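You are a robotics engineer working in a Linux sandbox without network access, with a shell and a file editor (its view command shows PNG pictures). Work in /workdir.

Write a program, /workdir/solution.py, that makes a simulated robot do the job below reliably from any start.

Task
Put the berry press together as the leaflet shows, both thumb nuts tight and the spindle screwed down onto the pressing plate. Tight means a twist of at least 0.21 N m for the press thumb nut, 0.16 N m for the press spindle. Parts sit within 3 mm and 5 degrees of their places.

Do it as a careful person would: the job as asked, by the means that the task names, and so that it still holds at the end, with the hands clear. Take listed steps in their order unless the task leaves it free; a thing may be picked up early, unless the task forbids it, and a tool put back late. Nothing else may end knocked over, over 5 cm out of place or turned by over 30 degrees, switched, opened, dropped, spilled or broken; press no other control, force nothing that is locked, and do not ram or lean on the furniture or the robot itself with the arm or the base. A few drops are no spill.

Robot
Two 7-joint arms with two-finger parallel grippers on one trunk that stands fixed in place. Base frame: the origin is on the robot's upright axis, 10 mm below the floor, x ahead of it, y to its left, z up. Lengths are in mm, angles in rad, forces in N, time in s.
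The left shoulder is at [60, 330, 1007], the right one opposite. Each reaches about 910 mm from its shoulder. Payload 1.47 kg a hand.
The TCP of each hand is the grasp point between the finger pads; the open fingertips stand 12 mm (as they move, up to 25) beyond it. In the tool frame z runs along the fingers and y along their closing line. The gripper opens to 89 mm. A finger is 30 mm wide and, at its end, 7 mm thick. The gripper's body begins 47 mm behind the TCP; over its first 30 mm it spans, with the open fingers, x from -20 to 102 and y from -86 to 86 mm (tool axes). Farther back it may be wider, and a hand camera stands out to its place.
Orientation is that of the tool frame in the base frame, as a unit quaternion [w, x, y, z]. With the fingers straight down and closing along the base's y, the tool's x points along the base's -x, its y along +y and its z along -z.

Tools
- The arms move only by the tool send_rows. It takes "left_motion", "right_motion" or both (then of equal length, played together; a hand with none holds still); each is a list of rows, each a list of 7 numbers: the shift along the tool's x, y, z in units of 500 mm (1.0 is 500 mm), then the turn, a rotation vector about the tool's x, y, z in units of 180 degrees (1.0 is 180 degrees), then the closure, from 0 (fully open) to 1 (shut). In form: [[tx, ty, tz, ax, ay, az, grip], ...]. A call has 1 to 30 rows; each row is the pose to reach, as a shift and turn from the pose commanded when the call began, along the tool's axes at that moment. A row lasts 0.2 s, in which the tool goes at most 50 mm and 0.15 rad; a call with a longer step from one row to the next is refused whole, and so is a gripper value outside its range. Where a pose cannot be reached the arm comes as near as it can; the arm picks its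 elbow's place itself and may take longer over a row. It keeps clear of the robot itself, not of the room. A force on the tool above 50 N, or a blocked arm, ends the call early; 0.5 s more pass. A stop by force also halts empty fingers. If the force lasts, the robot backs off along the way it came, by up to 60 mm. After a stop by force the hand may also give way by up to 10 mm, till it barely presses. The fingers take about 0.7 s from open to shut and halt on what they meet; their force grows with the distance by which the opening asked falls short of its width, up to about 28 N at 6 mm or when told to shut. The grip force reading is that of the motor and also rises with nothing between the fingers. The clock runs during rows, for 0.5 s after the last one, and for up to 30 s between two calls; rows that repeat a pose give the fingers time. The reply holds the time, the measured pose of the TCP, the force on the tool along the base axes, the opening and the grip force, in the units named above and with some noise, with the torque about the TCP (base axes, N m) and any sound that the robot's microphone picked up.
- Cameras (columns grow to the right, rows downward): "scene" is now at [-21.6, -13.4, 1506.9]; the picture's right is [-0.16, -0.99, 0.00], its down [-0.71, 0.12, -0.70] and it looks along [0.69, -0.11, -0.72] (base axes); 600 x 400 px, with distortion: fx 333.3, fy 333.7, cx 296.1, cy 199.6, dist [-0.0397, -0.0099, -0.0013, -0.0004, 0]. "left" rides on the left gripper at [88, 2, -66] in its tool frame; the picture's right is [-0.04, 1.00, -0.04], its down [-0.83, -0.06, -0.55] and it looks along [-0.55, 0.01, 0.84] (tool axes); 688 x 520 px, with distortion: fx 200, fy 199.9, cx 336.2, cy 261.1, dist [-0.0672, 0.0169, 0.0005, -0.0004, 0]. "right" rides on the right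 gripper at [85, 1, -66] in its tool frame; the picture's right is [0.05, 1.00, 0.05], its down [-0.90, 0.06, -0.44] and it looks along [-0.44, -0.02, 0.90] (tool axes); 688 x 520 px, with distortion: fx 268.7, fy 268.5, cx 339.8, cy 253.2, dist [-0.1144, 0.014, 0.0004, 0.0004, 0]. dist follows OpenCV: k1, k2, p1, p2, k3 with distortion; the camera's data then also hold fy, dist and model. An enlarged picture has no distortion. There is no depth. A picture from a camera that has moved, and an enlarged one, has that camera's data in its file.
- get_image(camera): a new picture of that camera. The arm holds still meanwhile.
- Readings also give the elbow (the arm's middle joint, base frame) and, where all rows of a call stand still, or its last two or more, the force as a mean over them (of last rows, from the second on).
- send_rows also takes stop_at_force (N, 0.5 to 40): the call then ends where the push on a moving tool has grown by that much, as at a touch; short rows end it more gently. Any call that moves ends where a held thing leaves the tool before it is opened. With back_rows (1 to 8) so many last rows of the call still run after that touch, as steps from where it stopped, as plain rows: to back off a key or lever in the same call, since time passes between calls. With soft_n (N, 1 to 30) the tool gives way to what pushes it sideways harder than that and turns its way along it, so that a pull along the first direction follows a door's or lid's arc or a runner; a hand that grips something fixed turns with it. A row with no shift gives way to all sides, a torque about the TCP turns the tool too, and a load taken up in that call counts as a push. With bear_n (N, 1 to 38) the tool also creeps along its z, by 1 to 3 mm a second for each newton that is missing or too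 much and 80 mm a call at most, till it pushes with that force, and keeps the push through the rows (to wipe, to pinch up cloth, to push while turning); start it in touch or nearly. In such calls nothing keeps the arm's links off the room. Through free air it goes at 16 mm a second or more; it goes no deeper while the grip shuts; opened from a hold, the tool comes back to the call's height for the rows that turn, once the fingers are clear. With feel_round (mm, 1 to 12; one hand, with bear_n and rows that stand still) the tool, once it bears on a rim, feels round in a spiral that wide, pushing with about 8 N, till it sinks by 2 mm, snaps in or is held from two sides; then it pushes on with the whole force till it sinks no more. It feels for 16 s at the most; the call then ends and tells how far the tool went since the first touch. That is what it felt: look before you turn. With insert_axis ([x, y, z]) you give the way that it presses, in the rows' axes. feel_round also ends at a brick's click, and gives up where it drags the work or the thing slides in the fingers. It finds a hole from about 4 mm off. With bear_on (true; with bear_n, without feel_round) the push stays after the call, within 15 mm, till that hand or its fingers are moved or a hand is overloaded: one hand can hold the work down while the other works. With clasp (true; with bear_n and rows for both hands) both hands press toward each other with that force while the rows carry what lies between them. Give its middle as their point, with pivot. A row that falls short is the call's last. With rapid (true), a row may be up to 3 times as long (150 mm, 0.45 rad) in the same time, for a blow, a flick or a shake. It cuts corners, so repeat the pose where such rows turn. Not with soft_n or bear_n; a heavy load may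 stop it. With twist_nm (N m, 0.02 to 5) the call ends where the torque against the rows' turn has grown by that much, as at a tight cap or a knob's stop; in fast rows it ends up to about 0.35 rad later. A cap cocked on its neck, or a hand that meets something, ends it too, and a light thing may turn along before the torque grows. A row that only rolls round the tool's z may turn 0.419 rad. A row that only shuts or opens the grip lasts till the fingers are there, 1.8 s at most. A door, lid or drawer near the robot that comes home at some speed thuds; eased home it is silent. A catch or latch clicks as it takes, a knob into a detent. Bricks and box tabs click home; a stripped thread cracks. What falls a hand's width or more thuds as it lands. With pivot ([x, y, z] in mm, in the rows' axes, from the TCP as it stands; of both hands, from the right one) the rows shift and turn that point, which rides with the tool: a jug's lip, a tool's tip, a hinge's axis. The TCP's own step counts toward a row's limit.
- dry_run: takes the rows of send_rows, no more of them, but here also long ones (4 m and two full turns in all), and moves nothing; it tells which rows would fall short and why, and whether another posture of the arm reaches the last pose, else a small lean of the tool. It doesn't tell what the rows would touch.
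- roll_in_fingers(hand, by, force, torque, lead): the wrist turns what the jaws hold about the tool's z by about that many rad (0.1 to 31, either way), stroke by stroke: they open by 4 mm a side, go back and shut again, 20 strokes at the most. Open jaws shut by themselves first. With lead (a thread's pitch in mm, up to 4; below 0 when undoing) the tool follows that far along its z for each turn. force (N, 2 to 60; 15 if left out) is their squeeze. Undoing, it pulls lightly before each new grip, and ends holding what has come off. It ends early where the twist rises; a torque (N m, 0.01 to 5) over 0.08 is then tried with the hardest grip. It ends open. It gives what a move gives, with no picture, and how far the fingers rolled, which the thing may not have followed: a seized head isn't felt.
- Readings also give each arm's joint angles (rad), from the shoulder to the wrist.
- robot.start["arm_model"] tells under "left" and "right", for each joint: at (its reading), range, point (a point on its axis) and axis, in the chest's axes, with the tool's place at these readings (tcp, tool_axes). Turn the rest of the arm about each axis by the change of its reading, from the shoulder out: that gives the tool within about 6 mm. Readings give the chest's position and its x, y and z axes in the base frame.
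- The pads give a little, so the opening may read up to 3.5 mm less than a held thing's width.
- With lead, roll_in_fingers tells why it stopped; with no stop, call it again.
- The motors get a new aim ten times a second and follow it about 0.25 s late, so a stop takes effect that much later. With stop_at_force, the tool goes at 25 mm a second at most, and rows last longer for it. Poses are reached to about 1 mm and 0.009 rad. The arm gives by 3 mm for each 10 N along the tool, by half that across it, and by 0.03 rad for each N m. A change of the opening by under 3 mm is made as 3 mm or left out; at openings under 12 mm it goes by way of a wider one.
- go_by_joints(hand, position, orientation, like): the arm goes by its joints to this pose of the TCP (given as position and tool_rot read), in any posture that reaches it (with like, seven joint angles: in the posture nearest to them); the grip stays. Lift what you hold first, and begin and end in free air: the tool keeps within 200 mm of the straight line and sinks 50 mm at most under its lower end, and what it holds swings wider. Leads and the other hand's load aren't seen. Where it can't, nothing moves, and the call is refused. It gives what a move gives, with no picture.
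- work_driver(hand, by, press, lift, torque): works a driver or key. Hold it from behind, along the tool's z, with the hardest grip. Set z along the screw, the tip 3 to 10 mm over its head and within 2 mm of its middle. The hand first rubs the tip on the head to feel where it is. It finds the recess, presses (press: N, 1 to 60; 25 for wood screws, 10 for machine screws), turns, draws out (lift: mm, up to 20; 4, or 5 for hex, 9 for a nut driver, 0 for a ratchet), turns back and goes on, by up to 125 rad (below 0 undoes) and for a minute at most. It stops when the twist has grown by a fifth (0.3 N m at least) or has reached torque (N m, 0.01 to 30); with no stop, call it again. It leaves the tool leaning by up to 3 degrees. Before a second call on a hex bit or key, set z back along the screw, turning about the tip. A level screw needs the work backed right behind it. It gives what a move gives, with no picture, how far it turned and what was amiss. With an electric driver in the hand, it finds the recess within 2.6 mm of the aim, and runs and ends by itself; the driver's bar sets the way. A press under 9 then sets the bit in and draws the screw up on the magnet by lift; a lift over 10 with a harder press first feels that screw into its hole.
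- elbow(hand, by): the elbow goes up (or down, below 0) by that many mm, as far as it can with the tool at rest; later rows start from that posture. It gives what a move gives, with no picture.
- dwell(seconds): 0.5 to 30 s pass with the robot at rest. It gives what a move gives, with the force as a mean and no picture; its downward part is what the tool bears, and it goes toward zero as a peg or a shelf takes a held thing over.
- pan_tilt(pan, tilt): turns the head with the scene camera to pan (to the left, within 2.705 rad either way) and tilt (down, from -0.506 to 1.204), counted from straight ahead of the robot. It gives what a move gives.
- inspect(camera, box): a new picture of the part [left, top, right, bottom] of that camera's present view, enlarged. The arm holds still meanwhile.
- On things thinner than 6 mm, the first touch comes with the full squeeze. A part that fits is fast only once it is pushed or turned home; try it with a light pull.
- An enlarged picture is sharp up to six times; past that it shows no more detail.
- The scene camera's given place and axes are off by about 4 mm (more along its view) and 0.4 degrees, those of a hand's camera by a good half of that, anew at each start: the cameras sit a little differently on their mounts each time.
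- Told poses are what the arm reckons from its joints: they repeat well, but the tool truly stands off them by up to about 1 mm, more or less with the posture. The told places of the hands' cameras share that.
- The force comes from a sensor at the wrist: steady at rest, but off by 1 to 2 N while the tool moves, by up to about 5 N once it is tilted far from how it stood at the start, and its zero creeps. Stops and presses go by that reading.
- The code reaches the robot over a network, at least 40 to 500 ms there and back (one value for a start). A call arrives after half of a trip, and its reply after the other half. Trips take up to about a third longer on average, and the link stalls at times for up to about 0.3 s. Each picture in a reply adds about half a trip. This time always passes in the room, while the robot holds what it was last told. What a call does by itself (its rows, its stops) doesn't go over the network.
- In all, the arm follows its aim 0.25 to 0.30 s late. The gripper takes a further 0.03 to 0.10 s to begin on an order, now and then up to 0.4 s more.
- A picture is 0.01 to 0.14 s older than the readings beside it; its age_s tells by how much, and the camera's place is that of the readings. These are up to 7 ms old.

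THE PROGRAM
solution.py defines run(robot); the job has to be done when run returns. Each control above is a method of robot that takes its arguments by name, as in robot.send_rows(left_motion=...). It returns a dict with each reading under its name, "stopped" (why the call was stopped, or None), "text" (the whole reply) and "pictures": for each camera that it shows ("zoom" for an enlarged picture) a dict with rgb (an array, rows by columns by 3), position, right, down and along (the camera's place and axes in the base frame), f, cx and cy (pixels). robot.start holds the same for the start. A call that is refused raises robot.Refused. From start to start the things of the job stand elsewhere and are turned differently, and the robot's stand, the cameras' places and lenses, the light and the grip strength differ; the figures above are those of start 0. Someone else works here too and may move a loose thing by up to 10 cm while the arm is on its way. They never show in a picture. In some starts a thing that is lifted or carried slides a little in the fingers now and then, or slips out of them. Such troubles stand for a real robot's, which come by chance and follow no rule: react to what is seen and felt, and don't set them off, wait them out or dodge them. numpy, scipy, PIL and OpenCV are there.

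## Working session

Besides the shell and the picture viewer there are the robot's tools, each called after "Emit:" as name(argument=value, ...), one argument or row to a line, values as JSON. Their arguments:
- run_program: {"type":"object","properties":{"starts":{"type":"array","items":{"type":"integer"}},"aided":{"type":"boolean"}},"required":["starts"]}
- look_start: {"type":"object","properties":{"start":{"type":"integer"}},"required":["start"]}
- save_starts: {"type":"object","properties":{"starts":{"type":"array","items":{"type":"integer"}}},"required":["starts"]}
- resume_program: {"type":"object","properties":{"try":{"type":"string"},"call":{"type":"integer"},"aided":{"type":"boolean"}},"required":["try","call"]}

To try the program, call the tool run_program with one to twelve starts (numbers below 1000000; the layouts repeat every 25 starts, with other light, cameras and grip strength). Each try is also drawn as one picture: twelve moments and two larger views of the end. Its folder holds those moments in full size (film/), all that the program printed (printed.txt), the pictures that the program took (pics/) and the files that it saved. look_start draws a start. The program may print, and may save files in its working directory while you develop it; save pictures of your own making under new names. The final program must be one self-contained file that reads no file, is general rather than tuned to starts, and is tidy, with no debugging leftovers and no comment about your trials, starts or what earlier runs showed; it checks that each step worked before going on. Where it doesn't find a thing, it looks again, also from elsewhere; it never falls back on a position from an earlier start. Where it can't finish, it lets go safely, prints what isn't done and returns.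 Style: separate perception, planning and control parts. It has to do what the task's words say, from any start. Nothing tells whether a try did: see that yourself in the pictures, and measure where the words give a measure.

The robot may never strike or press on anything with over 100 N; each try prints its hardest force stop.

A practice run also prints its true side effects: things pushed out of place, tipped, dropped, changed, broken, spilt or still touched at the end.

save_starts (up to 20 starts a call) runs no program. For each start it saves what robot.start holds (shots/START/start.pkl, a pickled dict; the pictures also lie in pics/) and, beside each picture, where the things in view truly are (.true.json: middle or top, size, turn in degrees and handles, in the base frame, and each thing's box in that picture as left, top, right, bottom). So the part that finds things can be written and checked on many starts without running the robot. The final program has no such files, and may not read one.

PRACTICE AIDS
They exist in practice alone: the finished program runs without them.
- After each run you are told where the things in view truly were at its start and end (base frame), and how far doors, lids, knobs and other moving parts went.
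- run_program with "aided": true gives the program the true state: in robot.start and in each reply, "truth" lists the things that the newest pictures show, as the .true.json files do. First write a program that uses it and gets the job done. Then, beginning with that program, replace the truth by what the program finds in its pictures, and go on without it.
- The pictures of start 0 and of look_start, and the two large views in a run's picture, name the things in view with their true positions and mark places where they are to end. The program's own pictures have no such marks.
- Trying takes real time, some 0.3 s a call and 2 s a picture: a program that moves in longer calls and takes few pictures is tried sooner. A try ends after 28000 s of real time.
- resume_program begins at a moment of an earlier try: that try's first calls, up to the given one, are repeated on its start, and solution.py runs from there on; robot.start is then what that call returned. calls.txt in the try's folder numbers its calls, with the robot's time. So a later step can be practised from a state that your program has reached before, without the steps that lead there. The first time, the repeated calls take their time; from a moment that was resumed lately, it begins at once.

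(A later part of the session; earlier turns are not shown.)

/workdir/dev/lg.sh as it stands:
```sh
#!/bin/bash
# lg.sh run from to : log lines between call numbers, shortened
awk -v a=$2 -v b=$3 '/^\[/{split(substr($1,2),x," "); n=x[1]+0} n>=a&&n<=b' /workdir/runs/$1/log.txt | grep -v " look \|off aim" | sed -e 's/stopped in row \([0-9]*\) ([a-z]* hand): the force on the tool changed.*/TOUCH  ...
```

```bash
cd /workdir && cat src/d_planning.py src/e_control.py
```

```text
# ======================================================================================
# Planning: which hand takes a thing how, where it looks from, and which way it goes
# ======================================================================================

LONGEST_STRETCH = 633.0
STRIDE, TURN_STRIDE = 30.0, 0.135


def posture(hand, tools):
    """For tool poses: the arm's stretch from shoulder to wrist, and the wrist's twist, bend and roll."""
    x, z = axis(tools, 0), axis(tools, 2)
    flange = origin(tools) - HAND_LENGTH * z - SHOULDER[hand]
    forearm = unit(flange)
    for _ in range(6):
        out = unit(forearm - dot(forearm, z)[..., None] * z)
        wrist = flange - WRIST_OFFSET * out
        stretch = norm(wrist)
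        corner = np.arccos(np.clip((stretch**2 + FOREARM**2 - UPPER_ARM**2) / (2 * stretch * FOREARM), -1, 1))
        slope = (np.arcsin(wrist[..., 2] / stretch) - corner - FOREARM_BEND)[..., None]
        ahead = towards(heading(wrist))
        forearm = ahead * np.cos(slope) + Z * np.sin(slope)
    under = ahead * np.sin(slope) - Z * np.cos(slope)
    twist = np.arctan2(dot(z, np.cross(forearm, under)), dot(z, under))
    bend = np.arctan2(dot(forearm, out), dot(forearm, z))
    return stretch, twist, bend, np.arctan2(dot(x, np.cross(z, out)), dot(x, out))


def strain(hand, tools):
    """How near these tool poses bring the arm to one of its limits: 0 is easy, over 1 is too much."""
    stretch, twist, bend, roll = posture(hand, tools)
    margins = [(LONGEST_STRETCH - stretch) / 30, (stretch - 250) / 60, (110 - abs(twist) / DEG) / 40,
               (bend / DEG - 20) / 15, (158 - abs(roll) / DEG) / 60]
    return np.maximum(1 - np.min(margins, 0), 0)


def leant(tool, rotation):
    """The tool pose, turned about the TCP by a rotation vector in the base's axes."""
    return shift(origin(tool)) @ turn(rotation) @ shift(-origin(tool)) @ tool


def eased(hand, tool):
    """The tool pose, leant toward the shoulder or away from it as far as the arm needs to reach it."""
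    angles = np.arange(-40, 41, 2)
    tools = np.array([leant(tool, angle * DEG * unit(np.cross(origin(tool) - SHOULDER[hand], Z))) for angle in angles])
    return tools[np.argmin(np.maximum(strain(hand, tools), 1) + abs(angles) / 100)]


def aloft(tool):
    """The tool pose, raised to where the hand and its load are over all things."""
    return shift(max(1130 - tool[2, 3], 0) * Z) @ tool


def tool_pose(position, yaw, lean=(0, 0, 0)):
    """Fingers down and the tool's x at this heading, then leant by a level rotation vector."""
    return shift(position) @ turn(lean) @ frame((0, 0, 0), -Z, towards(yaw))


def steps(hand, start, goal, stride=STRIDE):
    """Tool poses from start to goal, one for each row; the wrist rolls the way round that it can."""
    def parts(tool):
        lean, ahead = swing(-Z, axis(tool, 2)), heading(origin(tool) - SHOULDER[hand])
        return np.r_[origin(tool), ahead + wrap(heading(axis(turn(-lean) @ tool, 0)) - ahead), lean]

    begin, change = parts(start), parts(goal) - parts(start)
    count = int(max(norm(change[:3]) / stride, 1.05 * (abs(change[3]) + norm(change[4:])) / TURN_STRIDE)) + 1
    return [tool_pose(part[:3], part[3], part[4:]) for part in begin + np.outer(np.arange(1, count + 1) / count, change)]


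def clearance(pose, boxes, cloud, enough):
    """How far the cloud's points stay from boxes that are given in the frame of a pose."""
    points = apply(inverse(pose), cloud)
    for k in (1, 0, 2):
        points = points[(points[:, k] > boxes[:, k, 0].min() - enough) & (points[:, k] < boxes[:, k, 1].max() + enough)]
    outside = [np.maximum(boxes[:, k, :1] - points[:, k], points[:, k] - boxes[:, k, 1:]) for k in range(3)]
    return np.sqrt(sum(np.maximum(part, 0) ** 2 for part in outside).min(initial=enough**2))


def lowest(pose, boxes):
    return (boxes * pose[2, :3, None]).min(2).sum(1).min() + pose[2, 3]


def cloud_of(things):
    return np.vstack([np.empty((0, 3))] + [thing.skin for thing in things])


def route(hand, start, goal, gap, scene, load=None):
    """Tool poses from start to goal, over the things and no higher than need be; None if there's no way."""
    cloud, bodies = cloud_of(scene.without(load)), [(np.eye(4), hand_boxes(gap))]
    if load:
        bodies.append((inverse(start) @ load.pose, load.size * load.shape.bounds[None]))

    def room(tool):
        return np.array([min(clearance(tool @ grip, boxes, cloud, 22), lowest(tool @ grip, boxes) - scene.table - RAIL_TOP)
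                         for grip, boxes in bodies])

    def passable(tools, least):
        _, _, _, roll = posture(hand, np.array(tools))
        return (strain(hand, np.array(tools)).max() < limit and abs(np.diff(roll)).max(initial=0) < 1
                and all((room(tool) >= least - 2).all() for tool in tools))

    limit, at_start, at_goal = max(1.2, strain(hand, start) + 0.1), room(start), room(goal)
    if passable(steps(hand, start, goal, STRIDE / 2), 22 if norm(origin(goal - start)) > 40 else np.minimum(at_start, at_goal)):
        return steps(hand, start, goal)
    for straighten, height in itertools.product((0, 1), np.arange(max(start[2, 3], goal[2, 3]), scene.table + 480, 20)):
        above = [eased(hand, shift(0, 0, height - tool[2, 3]) @ leant(tool, straighten * swing(axis(tool, 2), -Z)))
                 for tool in (start, goal)]
        up, across, down = steps(hand, start, above[0]), steps(hand, *above), steps(hand, above[1], goal)
        if passable(across, 22) and passable(up, at_start - 0.3 * abs(at_start)) and passable(down, at_goal - 0.3 * abs(at_goal)):
            return up + across + down
    return None


class Grasp:
    """A way to hold a thing, in the thing's own frame.

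    The fingers close along one axis and point down, tilted about it. The spot on the thing comes to lie
    so far (bite) behind the fingertips, and so far (aside) from their middle toward their lower edge.
    """

    def __init__(self, width, spare, spot, closing, tilt, bite, aside=0.0, cost=0.0):
        self.width, self.opening, self.tilt = width, width + spare, tilt
        self.cost = cost + min(abs(tilt) / 30, 2)
        along = apply(turn(tilt * DEG * closing), unit(closing * closing[2] - Z))
        across = np.cross(closing, along)
        self.pose = frame(spot + along * (bite - fingertips(width)) + aside * np.sign(across[2]) * across, along, across)
        self.boxes = np.unique(np.vstack([hand_boxes(width), hand_boxes(self.opening)]), axis=0)

    def turned(self, twin):
        grasp = copy.copy(self)
        grasp.pose = twin @ self.pose
        return grasp

    def squared(self, grip):
        """A thing's pose in the tool frame, once the closing fingers have centred it and turned it square to them."""
        seen = grip @ self.pose
        return frame(origin(seen) * (1, 0, 1), axis(seen, 2) * (1, 0, 1), axis(seen, 0) * (1, 0, 1)) @ inverse(self.pose)


def grasps_of(thing, awkward=False):
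    """The ways to hold a thing; the steeply tilted and the shallow ones only if it lies awkwardly."""
    def tilts(gentle, steep=()):
        return sorted({sign * tilt for tilt in gentle + awkward * steep for sign in (1, -1)})

    size = thing.size
    if thing.kind == "stave":
        top, middle = size * STAVE_LENGTH - 13, size * STAVE_LENGTH / 2
        by_faces = [(top, tilt, bite) for tilt in tilts((0, 7, 14, 21, 30), (45, 65, 90)) for bite in (13,) + awkward * (2, -9)]
        by_faces += [(middle, tilt, bite) for tilt in tilts((), (72, 90)) for bite in (2, -9)]
        by_edges = [(z, tilt) for z in (top - 20, middle - 15, 8) for tilt in tilts((), (45, 58, 70, 89) if z > middle else (70, 89))]
        return ([Grasp(10 * size, 12, z * Z, Y, tilt, bite, cost=(13 - bite) / 20) for z, tilt, bite in by_faces]
                + [Grasp(40 * size, 14, z * Z + 3.3 * np.sign(tilt) * Y, X, tilt, 0, -15) for z, tilt in by_edges]
                + [Grasp(40 * size, 14, top * Z, X, tilt, 10, cost=2) for tilt in tilts((0, 12, 24))])
    if thing.kind == "hoop":
        wall, draft = size * np.array([63, 0, HOOP_HEIGHT]), unit(X + 0.058 * Z)
        return [Grasp(19.5, 14, wall, side * draft, tilt, 12 - abs(tilt) / 6) for side in (1, -1) for tilt in tilts((0, 8, 16), (24, 32))]
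    if thing.kind == "plate":
        return [Grasp(35.7 * size, 16, (size * PLATE_HEIGHT - 12) * Z, Y, tilt, 14) for tilt in tilts((0, 8, 16, 24), (34, 45, 65, 85, 105))]
    if thing.kind == "beam":
        return [Grasp(32 * size, 18, 2.5 * Z, X, tilt, 0, 15 * (tilt != 0)) for tilt in tilts((0, 10, 20), (30, 40))]
    if thing.kind == "nut":
        ways = [(3 + abs(tilt) / 9, tilt, 0, 7 * (tilt != 0), 0.2 * (tilt != 0)) for tilt in tilts((0, 1, 8, 16, 24, 32), (40, 50))]
        ways += [(8, tilt, 0, 10, 1.5) for tilt in tilts((), (1, 12, 24, 36))]
        ways += [(10 * size, tilt, 7, aside, 0.2) for tilt in tilts((), (62, 75, 90, 105)) for aside in (0, 7)]
        ways += [(size * NUT_HEIGHT - 1.5 - aside / 7, tilt, 0, aside, 0.2) for tilt in tilts((), (120, 135, 150, 168, 179)) for aside in (0, 9)]
        return [Grasp(29.5 * size, 16, z * Z, Y, *way) for z, *way in ways]
    knob = size * (KNOB_FOOT + 8) * Z
    by_knob = [Grasp(47.4 * size, 18, knob, Y, tilt, 11) for tilt in tilts((0, 8, 16, 24, 32), (42, 52, 62, 72, 82, 95, 110, 125))]
    return by_knob + [Grasp(13 * size, 16, 30 * Z, Y, tilt, 4, cost=6) for tilt in tilts((), (55, 76, 95, 115))]


class Holds:
    """For a thing where it is, or in a seat: what it costs each hand to hold and raise it by each grasp, and as which twin."""

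    def __init__(self, thing, grasps, others, scene, seat=None):
        self.grasps, self.seat = grasps, seat
        self.costs, self.twins = np.full((len(HANDS), len(grasps)), np.inf), {}
        thing, rise = (thing.at(seat.pose), seat.depth + 12) if seat else (thing, 30)
        loose = [other for other in others if other in scene.loose()]
        if seat and any(overlap(thing.at(shift(height * Z) @ thing.pose), loose) > 0 for height in (0, rise)):
            return
        turns, cloud = twins(thing), cloud_of(others)
        floor, cloud = min(thing.skin[:, 2].min(), scene.table + 2 * BOARD_TOP), cloud[norm(cloud - thing.middle) < 350]
        for (h, hand), (g, grasp) in itertools.product(enumerate(HANDS), enumerate(grasps)):
            tools = thing.pose @ turns @ grasp.pose
            effort = np.maximum(strain(hand, tools), strain(hand, shift(rise * Z) @ tools))
            lean = angle_between(axis(tools, 2), -Z)
            efforts = effort**2 + abs(posture(hand, tools)[3]) / 20 + lean**2 + (np.maximum(lean / DEG - 58, 0) / 11) ** 2
            efforts += grasp.cost + scene.setbacks[thing.kind, hand, grasp.tilt] / 2
            for k in np.argsort(np.where(effort < 1, efforts, np.inf)):
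                if effort[k] >= 1 or efforts[k] >= self.costs[h, g]:
                    break
                room = clearance(tools[k], grasp.boxes, cloud, 12) if lowest(tools[k], grasp.boxes) > floor + 0.5 else 0
                cost = efforts[k] + 5 / (1 + room) - 5 / 13
                if room > 0.4 and cost < self.costs[h, g]:
                    self.costs[h, g], self.twins[h, g] = cost, turns[k]

    def cost_to(self, target):
        return (self.costs + target.costs).min()

    def move_to(self, target):
        """The cheapest way to carry the thing to the target's seat without changing the grip."""
        best = np.unravel_index((self.costs + target.costs).argmin(), self.costs.shape)
        taken_as, put_as = self.twins[best], target.twins[best]
        return Move(HANDS[best[0]], self.grasps[best[1]].turned(taken_as), target.seat, put_as @ inverse(taken_as))


Move = collections.namedtuple("Move", "hand grasp seat twin")


def rests(thing, rack):
    """Seats where the thing can be left for a moment, to be taken another way."""
    if thing.kind == "stave":
        return [Seat(rack, shift(x, y, BOARD_TOP) @ turn(90 * DEG * Z), RAIL_TOP - BOARD_TOP) for x in GROOVES for y in (-45, 0, 45)]
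    if thing.kind == "nut":
        return [Seat(rack, shift(x, 115, BOARD_TOP), 0) for x in GROOVES[:3]]
    if thing.kind == "spindle":
        lying = [Seat(rack, shift(x, 195, 5.4) @ turn(-76 * DEG * Y), 0) for x in (100, 150)]
        return [Seat(rack, shift(*SOCKET, BOARD_TOP), SOCKET_TOP - BOARD_TOP)] + lying
    return [Seat(rack, shift(np.mean(GROOVES), 0, RAIL_TOP), 0)]


def beds(thing, rack):
    """Rests on and beside the rack where a thing that has fallen over can be laid down again, at any heading."""
    def bed(spot, yaw, tilt):
        lying = Thing(thing.kind, turn(yaw * DEG * Z) @ turn(tilt * DEG), 1)
        return Seat(rack, shift(spot - np.r_[lying.middle[:2], lying.skin[:, 2].min()]) @ lying.pose, 0)

    floor, rails = [(x, y, z) for x in (20, 95) for y, z in ((125, BOARD_TOP), (215, 0))], [(x, -20, RAIL_TOP) for x in GROOVES[:2]]
    half_round, all_round = range(15, 180, 30), range(15, 360, 30)
    lies = {"stave": [(floor + rails, half_round, [90 * X, 90 * Y])],
            "nut": [(floor, all_round, [90 * Y]), (rails, (90, -90), [90 * Y]), (floor + rails, [0], [180 * Y])],
            "plate": [(floor[2:], all_round, [112 * Y])], "spindle": [(floor[2:], all_round, [76 * Y])]}
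    seats = [bed(*way) for ways in lies.get(thing.kind, ()) for way in itertools.product(*ways)]
    return [seat for seat in seats if overlap(thing.at(seat.pose), [rack]) < 0.5]


def plan_move(thing, seat, scene):
    """The next move that brings the thing to its seat, or to a rest from which it can get there; None if there's none."""
    others, rack, fallen = scene.without(thing), scene.one("rack"), bool(lean_of(thing) > 36 * DEG)
    for awkward, places, good_enough in ((fallen, (), 6), (fallen, (rests,), 16), (True, (rests, beds), np.inf)):
        grasps = grasps_of(thing, awkward)
        source, target = Holds(thing, grasps, others, scene), Holds(thing, grasps, others, scene, seat)
        stops = [Holds(thing, grasps, others, scene, rest) for place in places for rest in place(thing, rack)
                 if overlap(thing.at(rest.pose), scene.without(thing, rack)) < -4]
        to_go = {target: 0}
        for stop in stops * 3:
            to_go[stop] = 1 + min(stop.cost_to(later) + cost for later, cost in to_go.items())
        costs = {stop: source.cost_to(stop) + cost for stop, cost in to_go.items()}
        if min(costs.values()) < good_enough:
            return source.move_to(min(costs, key=costs.get))
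    return None


def pair_up(things, seats, scene):
    """Shares like things out among their seats; gives the pairs, those with a seat that is hard to get at first."""
    grasps, placed = grasps_of(things[0]), {seat: things[0].at(seat.pose) for seat in seats}
    sources = [Holds(thing, grasps, scene.without(thing), scene) for thing in things]
    targets = [Holds(things[0], grasps, scene.without(*things) + [placed[other] for other in seats if other is not seat], scene, seat)
               for seat in seats]
    costs = np.array([[min(source.cost_to(target), 12) for target in targets] for source in sources])
    pairs = sorted(zip(*linear_sum_assignment(costs)), key=lambda pair: (costs[pair] >= 12, -targets[pair[1]].costs.min()))
    return [(things[row], seats[column]) for row, column in pairs]


def screwing_pose(thing):
    """The hand, the tool pose and the grasp for turning a nut or the spindle about its upright axis."""
    grasp = next(grasp for grasp in grasps_of(thing) if grasp.tilt == 0)
    position = origin(thing.pose @ grasp.pose) + 3 * Z
    tools = {hand: tool_pose(position, heading(position - SHOULDER[hand])) for hand in HANDS}
    hand = min(HANDS, key=lambda hand: posture(hand, tools[hand])[0])
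    return hand, tools[hand], grasp


def stand_off(hand, tool, grasp, scene, thing):
    """The pose, back along the fingers, from which the open hand goes in to a grasp or to which it withdraws."""
    cloud, poses = cloud_of(scene.without(thing)), [eased(hand, tool @ shift(-back * Z)) for back in (42, 60, 80, 110)]
    rooms = [min(clearance(shift(rise * Z) @ pose, grasp.boxes, cloud, 7) for rise in (0, 25, 60)) for pose in poses]
    return poses[np.argmax(rooms)]


def viewpoint(hand, mount, start, point, direction, distance, scene):
    """A tool pose from which the hand's camera sees the point from about this direction, and its cost."""
    sight = unit(Z - 0.27 * X)
    ahead, tools = heading(point - SHOULDER[hand]), []
    for yaw, forward, sideways in itertools.product(range(-135, 136, 27), range(-10, 45, 9), range(-30, 31, 10)):
        tool = tool_pose((0, 0, 0), ahead + yaw * DEG, DEG * (sideways * towards(ahead) - forward * towards(ahead + np.pi / 2)))
        tools.append(shift(point - apply(tool, origin(mount) + distance * sight)) @ tool)
    tools = np.array(tools)
    effort = strain(hand, tools)
    costs = (angle_between(-tools[:, :3, :3] @ sight, direction) / (8 * DEG)) ** 2 + effort**2
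    costs += angle_between(axis(tools, 0), axis(start, 0)) + angle_between(axis(tools, 2), -Z)
    cloud, boxes = cloud_of(scene.things), hand_boxes(WIDEST)
    for k in np.argsort(costs):
        if effort[k] < 1 and clearance(tools[k], boxes, cloud, 40) > 35 and lowest(tools[k], boxes) > scene.table + 140:
            return tools[k], costs[k]
    return None, np.inf


def search_spots(near, scene):
    """Spots to look at for a thing: where it is likely to be, then all of the table within reach, nearest first."""
    grid = [np.array([x, y, scene.table + 20]) for x in (450, 620, 790) for y in range(-700, 701, 200)]
    grid = [spot for spot in grid if scene.depth_on_table(spot) > -30 and norm(spot - near) > 70]
    return [np.array([*near[:2], scene.table + 20])] + sorted(grid, key=lambda spot: norm(spot - near))


def waiting_pose(hand, scene):
    """Where a hand waits: out of the other's way, with its camera turned toward where the press is built."""
    side, middle = np.sign(SHOULDER[hand][1]), np.mean([pan.middle[1] for pan in scene.all("pan")] or [0])
    position = np.array([400, side * max(500, side * middle + 370), 1077])
    away = heading(position - (580, middle, 0))
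    return tool_pose(position, away, 28 * DEG * towards(away + np.pi / 2))


def pan_goal(scene):
    """A free place for the pan in the direction of its spout, on the table and within good reach of both hands."""
    pan = scene.one("pan")
    centre, tree = origin(pan.pose), cKDTree(cloud_of(scene.without(pan, *scene.fitted))[:, :2])
    places = centre + level_grid(np.zeros(3), 45, 8).reshape(-1, 3)
    places = places[(angle_between(centre - places, axis(pan.pose, 0) + X) < 35 * DEG) & (scene.depth_on_table(places) > 85 * pan.size)]
    places = np.vstack([centre, places])
    room = np.min([tree.query((places + share * (centre - places))[:, :2])[0] for share in (0, 0.2, 0.4, 0.6)], 0)
    spans = np.sort([norm((places - SHOULDER[hand])[:, :2]) for hand in HANDS], 0)
    costs = (np.maximum(spans[0] - 570, 0) / 20) ** 2 + (np.maximum(spans[1] - 600, 0) / 45) ** 2 + norm(places - centre) / 200
    costs += (np.maximum(140 * pan.size - room, 0) / 2) ** 2 + (np.maximum(130 - scene.depth_on_table(places), 0) / 25) ** 2
    return places[np.argmin(costs)]


def plan_tow(pan, goal):
    """The hand and the tool poses that tow the pan by its spout; like a trailer, it swings in behind the hand."""
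    def track(end):
        tail, marks = spout + wheelbase * axis(pan.pose, 0), []
        for spot in np.linspace(spout, end, int(norm(end - spout) / 2.4) + 2):
            marks.append((spot, unit(tail - spot)))
            tail = spot + wheelbase * marks[-1][1]
        return marks

    def tools(tilt):
        return [tool_pose(spot, heading(ahead), tilt * DEG * np.cross(ahead, Z)) @ shift(-10 * Z) for spot, ahead in track(end)]

    spout, wheelbase = pan.world(SPOUT), 187 * pan.size
    end = spout + goal - origin(pan.pose)
    for _ in range(8):
        end = end + 0.7 * (goal + pan.size * SPOUT[0] * track(end)[-1][1] - end) * (1, 1, 0)
    ways = itertools.product(HANDS, map(tools, (10, 15, 20, 25, 30)))
    return min(ways, key=lambda way: strain(way[0], np.array(way[1])).max())


# ======================================================================================
# Control: the robot's calls, and what the hands feel
# ======================================================================================


class Mishap(Exception):
    """A step hasn't gone as planned."""


class Refusal(Mishap):
    """The robot has refused a call."""


class Dropped(Mishap):
    """The thing that a hand held has left it."""


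class Arm:
    """One arm. Rows count from the pose last commanded, so that pose is kept as its aim."""

    def __init__(self, body, hand):
        self.body, self.hand = body, hand
        self.aim, self.opening = self.pose, self.gap
        self.load = self.grip = None

    def reading(self, name):
        return np.array(self.body.readings[f"{self.hand}_{name}"], float)

    @property
    def pose(self):
        return shift(self.reading("position")) @ turn(Rotation.from_quat(np.roll(self.reading("tool_rot"), -1)).as_rotvec())

    @property
    def gap(self):
        return float(self.reading("finger_gap"))

    def send(self, poses, **options):
        """Goes through these tool poses, one to a row. Gives why it was stopped, or None."""
        for begin in range(0, len(poses), 20):
            part = poses[begin : begin + 20]
            moves = inverse(self.aim) @ np.array(part)
            closure = np.clip(1 - self.opening / WIDEST, 0, 1)
            rows = [np.r_[origin(move) / 500, rotation_vector(move) / np.pi, closure].tolist() for move in moves]
            reply = self.body.call("send_rows", **{f"{self.hand}_motion": rows}, **options)
            stopped, miss = reply["stopped"], norm(origin(self.pose - part[-1]))
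            self.aim = self.pose if stopped or miss > (2.5 if "short" in reply["text"] else 12) else part[-1]
            self.follow_load(stopped)
            if stopped or miss > 12:
                return stopped or "the arm fell short"
        return None

    def follow_load(self, stopped):
        if self.load:
            self.load.pose = self.pose @ self.grip
            if self.gap < 3 or "left the tool" in (stopped or ""):
                kind, self.load = self.load.kind, None
                raise Dropped(f"the {kind} slipped out of the {self.hand} hand")

    def follow(self, poses, **options):
        """Goes through poses in free air."""
        stopped = self.send(poses, **options)
        if stopped:
            raise Mishap(f"the {self.hand} arm was stopped: {stopped}")

    def move(self, goal, stride=STRIDE, **options):
        self.follow(steps(self.hand, self.aim, goal, stride), **options)

    def go(self, goal, scene):
        """Goes to a pose by a way that keeps clear of the things. Gives why it was stopped, or None."""
        poses = route(self.hand, self.aim, goal, max(self.gap, self.opening), scene, self.load)
        return self.send(poses) if poses else "it has no clear way"

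    def travel(self, goal, scene):
        """Like go; if that fails or winds the arm up, it starts afresh from the waiting pose."""
        if self.go(goal, scene) or self.wound_up():
            self.send(steps(self.hand, self.aim, eased(self.hand, aloft(self.aim)), 15))
            self.go(waiting_pose(self.hand, scene), scene)
            self.unwind(aloft(waiting_pose(self.hand, scene)))
            self.unwind(eased(self.hand, aloft(goal)))
            stopped = self.go(goal, scene)
            if stopped:
                raise Mishap(f"the {self.hand} arm was stopped: {stopped}")

    def corrected(self, goal):
        """The pose to command, near the present one, so that the measured pose becomes the goal."""
        return goal @ inverse(self.pose) @ self.aim

    def settle(self, goal):
        """Brings the measured pose onto a goal nearby, as closely as the joints' steps allow."""
        for close_enough in (0.5, 0.8, 1.2):
            miss = inverse(self.pose) @ goal
            if max(norm(origin(miss)), 150 * norm(rotation_vector(miss))) < close_enough:
                break
            poses = steps(self.hand, self.aim, self.corrected(goal), 5)
            self.follow(poses + poses[-1:], stop_at_force=8)

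    def feel(self, offset, force, stride=4.0):
        """Moves by an offset, slowly, until it touches something. Tells whether it did."""
        return self.send(steps(self.hand, self.aim, shift(offset) @ self.aim, stride), stop_at_force=force) is not None

    def feel_round(self, width):
        """Bears on a rim with what it holds, and feels round until that sinks in."""
        self.send([self.aim] * 3, bear_n=4, feel_round=width, insert_axis=(-self.aim[2, :3]).tolist())
        self.aim = self.pose

    def lift(self, height):
        """Raises what it holds by so much. Tells whether that came freely."""
        return not self.feel(height * Z, 10, 5)

    def reach(self, goal, force):
        """Goes in to a grasp along the fingers, slowly and ready to stop. Gives how far short of it the hand ended."""
        self.settle(goal @ shift(0, 0, max(apply(inverse(goal), origin(self.pose))[2], -110)))
        self.send(steps(self.hand, self.aim, self.corrected(goal), 5), stop_at_force=force)
        return norm(origin(goal - self.pose))

    def jaws(self, opening):
        self.opening = opening
        self.send([self.aim] * 2)

    def hold(self, thing):
        """Notes that the thing, as it now stands, rides with the hand."""
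        self.load, self.grip = thing, inverse(self.pose) @ thing.pose

    def release(self, opening):
        self.load = None
        self.jaws(opening)

    def roll(self, angle, lead, torque):
        """Screws what is between the fingers, and ends open. Gives why it stopped early, or None."""
        self.load = None
        reply = self.body.call("roll_in_fingers", hand=self.hand, by=angle, lead=lead, torque=torque)
        self.aim, self.opening = self.pose, self.gap
        return reply["stopped"]

    def shoulder_turn(self, tool):
        """The first joint's angle with which the upper arm faces this tool pose."""
        return float(-np.sign(SHOULDER[self.hand][1]) * heading(origin(tool) - SHOULDER[self.hand]))

    def wound_up(self):
        """Whether the shoulder or the wrist has flipped over, so that a joint would soon come to its end."""
        joints = self.reading("joint angles")
        return joints[5] < 0.1 or (abs(joints[0] - self.shoulder_turn(self.pose)) > 1.7 and abs(joints[1]) > 0.5)

    def unwind(self, goal):
        """Goes from free air to free air by the joints, into the arm's plainest posture, if the arm can."""
        orientation = np.roll(Rotation.from_matrix(goal[:3, :3]).as_quat(), 1).tolist()
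        with contextlib.suppress(Refusal):
            reply = self.body.call("go_by_joints", hand=self.hand, position=origin(goal).tolist(), orientation=orientation,
                                   like=[self.shoulder_turn(goal), 0, 0, 1.7, 0, 1.4, 0])
            self.aim = self.pose
            self.follow_load(reply["stopped"])

    def solids(self):
        """The hand and the arm's links, as far as they can hide things from a camera."""
        elbow, wrist = self.reading("elbow"), apply(self.pose, -(HAND_LENGTH + 10) * Z)
        links = [drum(58, -50, norm(end - elbow) + 30, frame(elbow, end - elbow, Y), 8) for end in (SHOULDER[self.hand], wrist)]
        return links + [box(*sides, self.pose) for sides in hand_boxes(self.gap)]


class Body:
    """The robot, with its newest readings, its arms and its cameras."""

    def __init__(self, robot):
        self.robot, self.readings = robot, dict(robot.start)
        self.arms = {hand: Arm(self, hand) for hand in HANDS}
        self.cameras = {name: Camera(name, picture, self.carrier(name)) for name, picture in robot.start["pictures"].items()}

    def call(self, control, **arguments):
        try:
            reply = getattr(self.robot, control)(**arguments)
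        except self.robot.Refused as refusal:
            raise Refusal(f"{control} was refused: {refusal}") from refusal
        self.readings.update(reply)
        return reply

    def carrier(self, camera):
        return self.arms[camera].pose if camera in self.arms else np.eye(4)

    def look(self, name, point, radius):
        """An enlarged picture, by this camera, of what lies round a point."""
        camera = self.cameras[name]
        reply = self.call("inspect", camera=name, box=camera.box_round(point, radius, self.carrier(name)))
        return View(camera, reply["pictures"]["zoom"], point, [solid for arm in self.arms.values() for solid in arm.solids()])
```

```bash
cd /workdir && dev/lg.sh 027_start84 500 690 170 | grep -v "inspect" | head -90; cat dev/recorder.py | head -70
```

```text
[500 949s] s left 2 [640.8, 179.7, 795.8] F [-1.3, 1.9, 5.0] gap 43.2 
[501 951s] s left 5 [640.1, 214.6, 818.8] F [-1.4, 1.9, 4.9] gap 43.2 
[504 951s] refit 0.5s [502, 503, 504]
 nut [639.9 155.5 787.8] yaw -179.7 tilt 90.1 s 0.930 m 0.59/191 | err [ 1.9 -211.5 37.8] true yaw -156.0 tilt 0
 rack [690.7 200.7 763.5] yaw 0.9 tilt 0.0 s 0.930 m 0.74/387 | err [ 0.7 -0.3 -1.5] true yaw -89.0 tilt 0
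[504 951s] plan_move 0.4s nut [639.9 155.5 787.8] yaw -179.7 tilt 90.1 s 0.930 m 0.59/191 | err [ 1.9 -211.5 37.8] true yaw -156.0 tilt 0 -> left tilt 90 w 27 goal [611.8
[505 958s] s left 20 [639.9, 185.5, 847.4] F [-1.0, 1.2, 2.1] gap 43.2 
[506 962s] s left 15 [639.5, 164.0, 847.2] F [-0.4, 0.8, 1.0] gap 43.2 
[509 962s] refit 0.0s [507, 508, 509]
 nut [639.1 155.6 787.4] yaw -180.0 tilt 90.1 s 0.930 m 0.65/182 | err [ 1.1 -211.4 37.4] true yaw -156.0 tilt 0
[510 964s] s left 2 {8} [639.5, 164.3, 847.5] F [0.0, 0.9, 0.6] gap 43.2 
[511 966s] s left 9 {5} [638.8, 164.7, 804.2] F [0.1, 0.7, 0.8] gap 43.2 
[512 968s] s left 2 [638.7, 164.8, 804.5] F [-0.1, 0.6, 0.8] gap 25.6 
[513 970s] s left 7 {10} [638.7, 165.4, 835.1] F [-0.4, 0.6, 0.2] gap 25.6 
[514 973s] s left 11 [615.4, 382.0, 800.7] F [0.0, 0.8, 0.4] gap 25.6 
[515 975s] s left 4 {3} [615.4, 382.3, 783.8] F [0.0, 0.6, 0.2] gap 25.6 
[518 975s] refit 0.5s [516, 517, 518]
 nut [613. 372.8 766.3] yaw 165.6 tilt 90.2 s 0.930 m 0.54/161 | err [-25. 5.8 16.3] true yaw -156.0 tilt 0
 rack [689.8 201.6 763.5] yaw 0.8 tilt 0.0 s 0.930 m 0.63/177 | err [-0.2 0.6 -1.5] true yaw -89.0 tilt 0
[519 978s] s left 3 {8} [615.8, 383.5, 778.1] F [-0.1, 0.9, 0.4] gap 25.6 
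[520 979s] s left 2 {8} [614.5, 383.6, 776.3] F [0.0, 0.6, 0.0] gap 25.6 
[521 980s] s left 2 {8} [615.9, 385.0, 777.4] F [-0.1, 0.7, -0.2] gap 25.6 
[522 982s] s left 4 {3} [616.0, 384.6, 772.4] F [-0.1, 0.7, 0.9] gap 25.6 TOUCH 4
[523 983s] s left 2 [615.9, 384.6, 772.4] F [-0.1, 0.5, 0.7] gap 42.8 
[524 985s] s left 5 [616.0, 384.3, 814.9] F [-0.1, 0.6, 0.4] gap 42.8 
[527 985s] refit 0.5s [525, 526, 527]
 nut [612.9 375.3 755.1] yaw 165.7 tilt 90.1 s 0.930 m 0.68/222 | err [-25.1 8.3 5.1] true yaw -156.0 tilt 0
 rack [690.5 202.3 763.5] yaw 0.9 tilt 0.0 s 0.930 m 0.66/177 | err [ 0.5 1.3 -1.5] true yaw -89.0 tilt 0
[527 985s] PRINT laid nut 80
[527 985s] plan_move 11.5s nut [683.4 376.2 748.9] yaw 124.3 tilt 179.8 s 0.930 m 0.60/234 | err [ 0.4 0.2 -1.1] true yaw -112.0 tilt 179 -> left tilt 179 w 27 goal [598.
[528 1001s] s left 13 [693.6, 376.1, 811.2] F [-0.1, 0.7, 0.4] gap 42.8 
[531 1001s] refit 0.0s [529, 530, 531]
 nut [683.5 376.2 749. ] yaw 124.3 tilt 179.7 s 0.930 m 0.62/234 | err [ 0.5 0.2 -1. ] true yaw -112.0 tilt 179
[532 1004s] s left 2 {8} [693.5, 376.0, 811.3] F [0.1, 0.8, 0.6] gap 42.8 
[533 1006s] s left 9 {5} [693.2, 376.7, 768.3] F [-0.1, 0.6, 0.7] gap 42.8 
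[534 1008s] s left 2 [693.3, 376.6, 768.9] F [-0.7, 0.8, 1.2] gap 25.6 
[535 1010s] s left 7 {10} [693.5, 376.4, 798.4] F [0.0, 0.8, 0.1] gap 25.6 
[536 1015s] s left 20 [598.6, 145.4, 827.6] F [0.0, 0.5, 0.6] gap 25.6 
[537 1016s] s left 4 {3} [597.8, 145.6, 810.6] F [-0.2, 0.5, 0.4] gap 25.6 
[540 1016s] refit 0.5s [538, 539, 540]
 nut [597.7 155.7 791.2] yaw 34.9 tilt 179.6 s 0.930 m 0.52/103 | err [-0.3 -0.3 -0.8] true yaw 159.0 tilt 180
 rack [690.4 201.7 763.5] yaw 0.8 tilt 0.0 s 0.930 m 0.63/266 | err [ 0.4 0.7 -1.5] true yaw -89.0 tilt 0
[541 1019s] s left 3 {8} [599.0, 145.9, 804.5] F [0.1, 0.5, -0.1] gap 25.6 
[542 1020s] s left 2 {8} [597.8, 144.8, 803.6] F [0.4, 0.7, -0.1] gap 25.6 
[543 1022s] s left 3 {3} [598.1, 144.8, 800.6] F [0.1, 0.7, 0.7] gap 25.6 TOUCH 3
[544 1023s] s left 2 [598.2, 144.7, 800.7] F [0.1, 0.5, 0.7] gap 43.2 
[545 1026s] s left 8 [597.9, 143.4, 880.8] F [0.0, 0.6, 0.5] gap 43.2 
[548 1026s] refit 0.5s [546, 547, 548]
 nut [598.6 155. 780.9] yaw 34.4 tilt 179.2 s 0.930 m 0.58/235 | err [ 0.6 -1. -1.1] true yaw 158.0 tilt 180
 rack [690.6 201.6 763.5] yaw 0.8 tilt 0.0 s 0.930 m 0.71/336 | err [ 0.6 0.6 -1.5] true yaw -89.0 tilt 0
[548 1026s] plan_move 12.5s nut [598.6 155. 780.9] yaw 34.4 tilt 179.2 s 0.930 m 0.58/235 | err [ 0.6 -1. -1.1] true yaw 158.0 tilt 180 -> left tilt 150 w 27 goal [640. 1
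[549 1045s] s left 20 [597.5, 174.9, 848.0] F [-0.7, 1.1, 1.7] gap 43.2 
[550 1047s] s left 9 [598.1, 188.6, 833.5] F [-0.9, 1.4, 2.5] gap 43.2 
[553 1047s] refit 0.0s [551, 552, 553]
 nut [597.9 155.2 781. ] yaw 34.4 tilt 179.0 s 0.930 m 0.57/235 | err [-0.1 -0.8 -1. ] true yaw 158.0 tilt 180
[554 1049s] s left 2 {8} [597.0, 187.4, 833.4] F [-1.1, 1.5, 2.1] gap 43.2 
[555 1052s] s left 9 {5} [597.1, 167.9, 796.8] F [-1.1, 1.5, 2.3] gap 43.2 
[556 1054s] s left 2 [597.0, 167.8, 796.8] F [-1.3, 1.4, 2.4] gap 25.9 
[557 1056s] s left 7 {10} [597.1, 168.3, 826.9] F [-1.1, 1.4, 1.6] gap 25.9 
[558 1060s] s left 20 [624.8, 170.7, 848.5] F [-1.1, 1.6, 3.9] gap 25.9 
[559 1064s] s left 11 [640.0, 172.3, 828.7] F [-1.2, 1.5, 4.6] gap 25.9 
[560 1065s] s left 4 {3} [639.5, 172.1, 810.8] F [-1.3, 1.9, 4.7] gap 25.9 
[563 1065s] refit 0.5s [561, 562, 563]
 nut [639.8 157.1 798.3] yaw -178.2 tilt 90.9 s 0.930 m 0.61/125 | err [ 0.8 -0.9 0.3] true yaw 2.0 tilt 91
 rack [690.7 200.3 763.5] yaw 0.9 tilt 0.0 s 0.930 m 0.72/325 | err [ 0.7 -0.7 -1.5] true yaw -89.0 tilt 0
[564 1068s] s left 3 {8} [640.4, 169.9, 804.3] F [-1.5, 1.9, 4.8] gap 25.9 
[565 1069s] s left 2 {8} [640.3, 170.0, 803.3] F [-1.3, 2.1, 4.6] gap 25.9 
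[566 1070s] s left 3 {3} [640.2, 170.0, 800.0] F [-1.2, 2.3, 5.3] gap 25.9 TOUCH 3
[567 1072s] s left 2 [639.2, 169.9, 799.9] F [-1.2, 2.2, 5.3] gap 43.2 
[568 1074s] s left 5 [638.6, 206.9, 820.2] F [-1.2, 2.1, 5.1] gap 43.2 
[571 1074s] refit 0.5s [569, 570, 571]
 nut [639.8 155.1 787.5] yaw -179.1 tilt 90.6 s 0.930 m 0.54/197 | err [0.8 0.1 0.5] true yaw 1.0 tilt 90
 rack [690.7 200.5 763.5] yaw 0.8 tilt 0.0 s 0.930 m 0.73/387 | err [ 0.7 -0.5 -1.5] true yaw -89.0 tilt 0
[571 1074s] plan_move 2.9s nut [639.8 155.1 787.5] yaw -179.1 tilt 90.6 s 0.930 m 0.54/197 | err [0.8 0.1 0.5] true yaw 1.0 tilt 90 -> left tilt 62 w 27 goal [ 618.1 -181
[572 1084s] s left 20 [638.9, 206.0, 1115.2] F [-1.4, 2.0, 5.0] gap 43.2 
[573 1085s] s left 1 [638.7, 206.2, 1129.4] F [-1.6, 2.1, 5.0] gap 43.2 
[574 1090s] s left 20 [489.0, 389.9, 1096.6] F [-1.5, 0.8, 3.3] gap 43.2 
[575 1093s] s left 12 [398.7, 499.7, 1077.5] F [-1.0, 1.0, 2.6] gap 43.2 
[576 1095s] go_by_joints left 0 {'position': [400.0, 500.0, 1130.0], 'orientation': [0.1946362568276081, 0.5762548892821252, 0.7806433878589566, -0.14367648067333055], 'l
[577 1098s] go_by_joints left 0 {'position': [640.3038104107183, 124.62870796368806, 1130.0], 'orientation': [-0.22817294747296668, 0.7127890042852301, -0.661122951877978
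[577 1098s] PRINT the left arm was stopped: it has no clear way; looking again
[578 1099s] s left 2 [640.3, 124.6, 1130.1] F [1.0, -0.4, 0.9] gap 55.2 
[579 1101s] s left 5 [631.4, 109.4, 1165.1] F [1.1, 0.1, 0.8] gap 55.2 
[580 1106s] s left 20 [491.0, 345.7, 1111.4] F [-0.3, 0.2, 1.8] gap 55.2 
[581 1109s] s left 13 [399.1, 500.2, 1076.3] F [-1.0, 0.9, 2.4] gap 55.2 
[582 1111s] s left 2 [399.6, 500.4, 1076.4] F [-1.0, 1.3, 2.5] gap 88.8 
[583 1115s] s right 16 [533.0, -203.6, 1059.7] F [0.9, -0.2, 0.8] gap 88.8 
[585 1117s] s right 7 [531.2, -116.9, 1087.5] F [1.4, 0.2, 0.4] gap 88.8 
[587 1120s] s right 7 [466.4, -57.1, 1058.0] F [1.4, -0.2, 0.5] gap 88.8 
[588 1120s] fit 0.0s [584, 586, 588]


# ---------------------------------------------------------------- dev recorder
import pickle, time, traceback, sys
np.set_printoptions(precision=1, suppress=True, linewidth=220)
NAMES = dict(pan='press pan', stave='basket stave', hoop='basket hoop', plate='pressing plate', beam='press beam', nut='press thumb nut', spindle='press spindle', rack='stave board')
class R: n = 0; body = None; scene = None; truth = []; t0 = time.time(); log = None
def P(*a):
    print(f"[{R.n} {R.body.readings['time'] if R.body else 0:.0f}s]", *a, file=R.log, flush=True)
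def desc(t):
    s = f"{t.kind} {t.middle} yaw {np.degrees(heading(axis(t.pose,0))):.1f} tilt {np.degrees(angle_between(axis(t.pose,2),Z)):.1f} s {t.size:.3f} m {t.match:.2f}/{t.seen}"
    c = [x for x in R.truth if x['name'] == NAMES.get(t.kind)]
    if c:
        x = min(c, key=lambda x: norm(x['centre'] - t.middle)); s += f" | err {t.middle - x['centre']} true yaw {x['yaw']} tilt {x['tilt']}"
    return s
_print = print
def print(*a, **k):
    _print(*a, **k)
    if 'file' not in k and R.log: P('PRINT', *a)
def where():
    return '>'.join(f.name for f in traceback.extract_stack() if f.name not in ('w', '_look', '_call', 'where', '<listcomp>', 'run', '<module>', '_run_code', '_run_module_as_main'))[-50:]
_call0 = Body.call
def _call(self, control, **a):
    R.body = self
    r = _call0(self, control, **a); R.n += 1; R.last = r
    if r.get('truth'): R.truth = r['truth']['things'] if isinstance(r['truth'], dict) else r['truth']
    if control != 'inspect':
        h = a.get('hand') or ('left' if 'left_motion' in a else 'right')
        P('   ', control, h, len(a.get(h + '_motion', [])), {k: v for k, v in a.items() if 'motion' not in k and k != 'hand'} or '', r[h + '_position'], 'F', r[h + '_wrist_force'], 'gap', r[h + '_finger_gap'],
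          'j567', r[h + '_joint angles'][4:], r.get('fingers rolled', ''), r['stopped'] or '', [l[:200] for l in r['text'].split('\n') if not l.startswith(('time', 'left_', 'right_', 'chest', 'head', 'left joints', 'right joints', 'fingers', 'strokes')) and l and not (r['stopped'] and r['stopped'] in l)] or '')
    return r
Body.call = _call
_send0 = Arm.send
def w(self, poses, **k):
    r = _send0(self, poses, **k); e = origin(self.pose - self.aim)
    if norm(e) > 2: P('      off aim', e, np.degrees(rotation_vector(self.pose @ inverse(self.aim))))
    return r
Arm.send = w
_look0 = Body.look
def _look(self, name, point, radius):
    v = _look0(self, name, point, radius); v.n = R.n
    pic = dict(R.last['pictures']['zoom']); pic['rgb'] = cv2.imencode('.png', pic['rgb'])[1]
    pickle.dump(dict(name=name, pic=pic, point=point, radius=radius, error=self.cameras[name].error, truth=R.truth, where=where(),
                     readings={k: x for k, x in self.readings.items() if k not in ('pictures', 'truth', 'arm_model')},
                     things=[(t.kind, t.pose, t.size) for t in R.scene.things], table=R.scene.table, size=R.scene.size, edge=R.scene.table_edge), open(f'v{R.n:04d}.pkl', 'wb'))
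    P('   look', name, np.array(point), radius, where())
    return v
Body.look = _look
def logged(name, show):
    f = globals()[name]
    def w(*a, **k):
        R.depth = getattr(R, 'depth', 0) + 1; t = time.process_time()
        try: r = f(*a, **k)
        finally: R.depth -= 1
        if not R.depth: P(name, f'{time.process_time() - t:.1f}s', show(r, *a, **k))
        return r
    globals()[name] = w
many = lambda ts: ''.join('\n        ' + desc(t) for t in ts)
logged('search', lambda r, v, sc, kind, *a, **k: f'{kind} {[x.n for x in v]}' + many(r))
logged('glimpse_pan', lambda r, *a: many(r))
logged('size_up_pan', lambda r, *a: many([r]))
logged('fit', lambda r, v, plays, *a, **k: f'{[x.n for x in v]}' + many(plays) + (''.join(f'\n        cam {c.name} {c.error[:3]} {c.error[3:]*1000}' for c in R.body.cameras.values()) if k.get('calibrate') else ''))
logged('refit', lambda r, v, t, plays, *a, **k: f'{[x.n for x in v]}' + many(plays))
logged('find_table_edge', lambda r, *a: f'{origin(r[0])} {np.degrees(heading(axis(r[0],0))):.1f} {r[1]:.2f}')
logged('pan_goal', lambda r, *a: str(r))
logged('plan_move', lambda r, t, *a, **k: desc(t) + (f' -> {r.hand} tilt {r.grasp.tilt} w {r.grasp.width:.0f} goal {origin(r.seat.pose)} on {r.seat.base.kind}' if r else ' NONE'))
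_scene0 = Scene.__init__
def _scene(self): _scene0(self); R.scene = self
Scene.__init__ = _scene
_run0 = run
```

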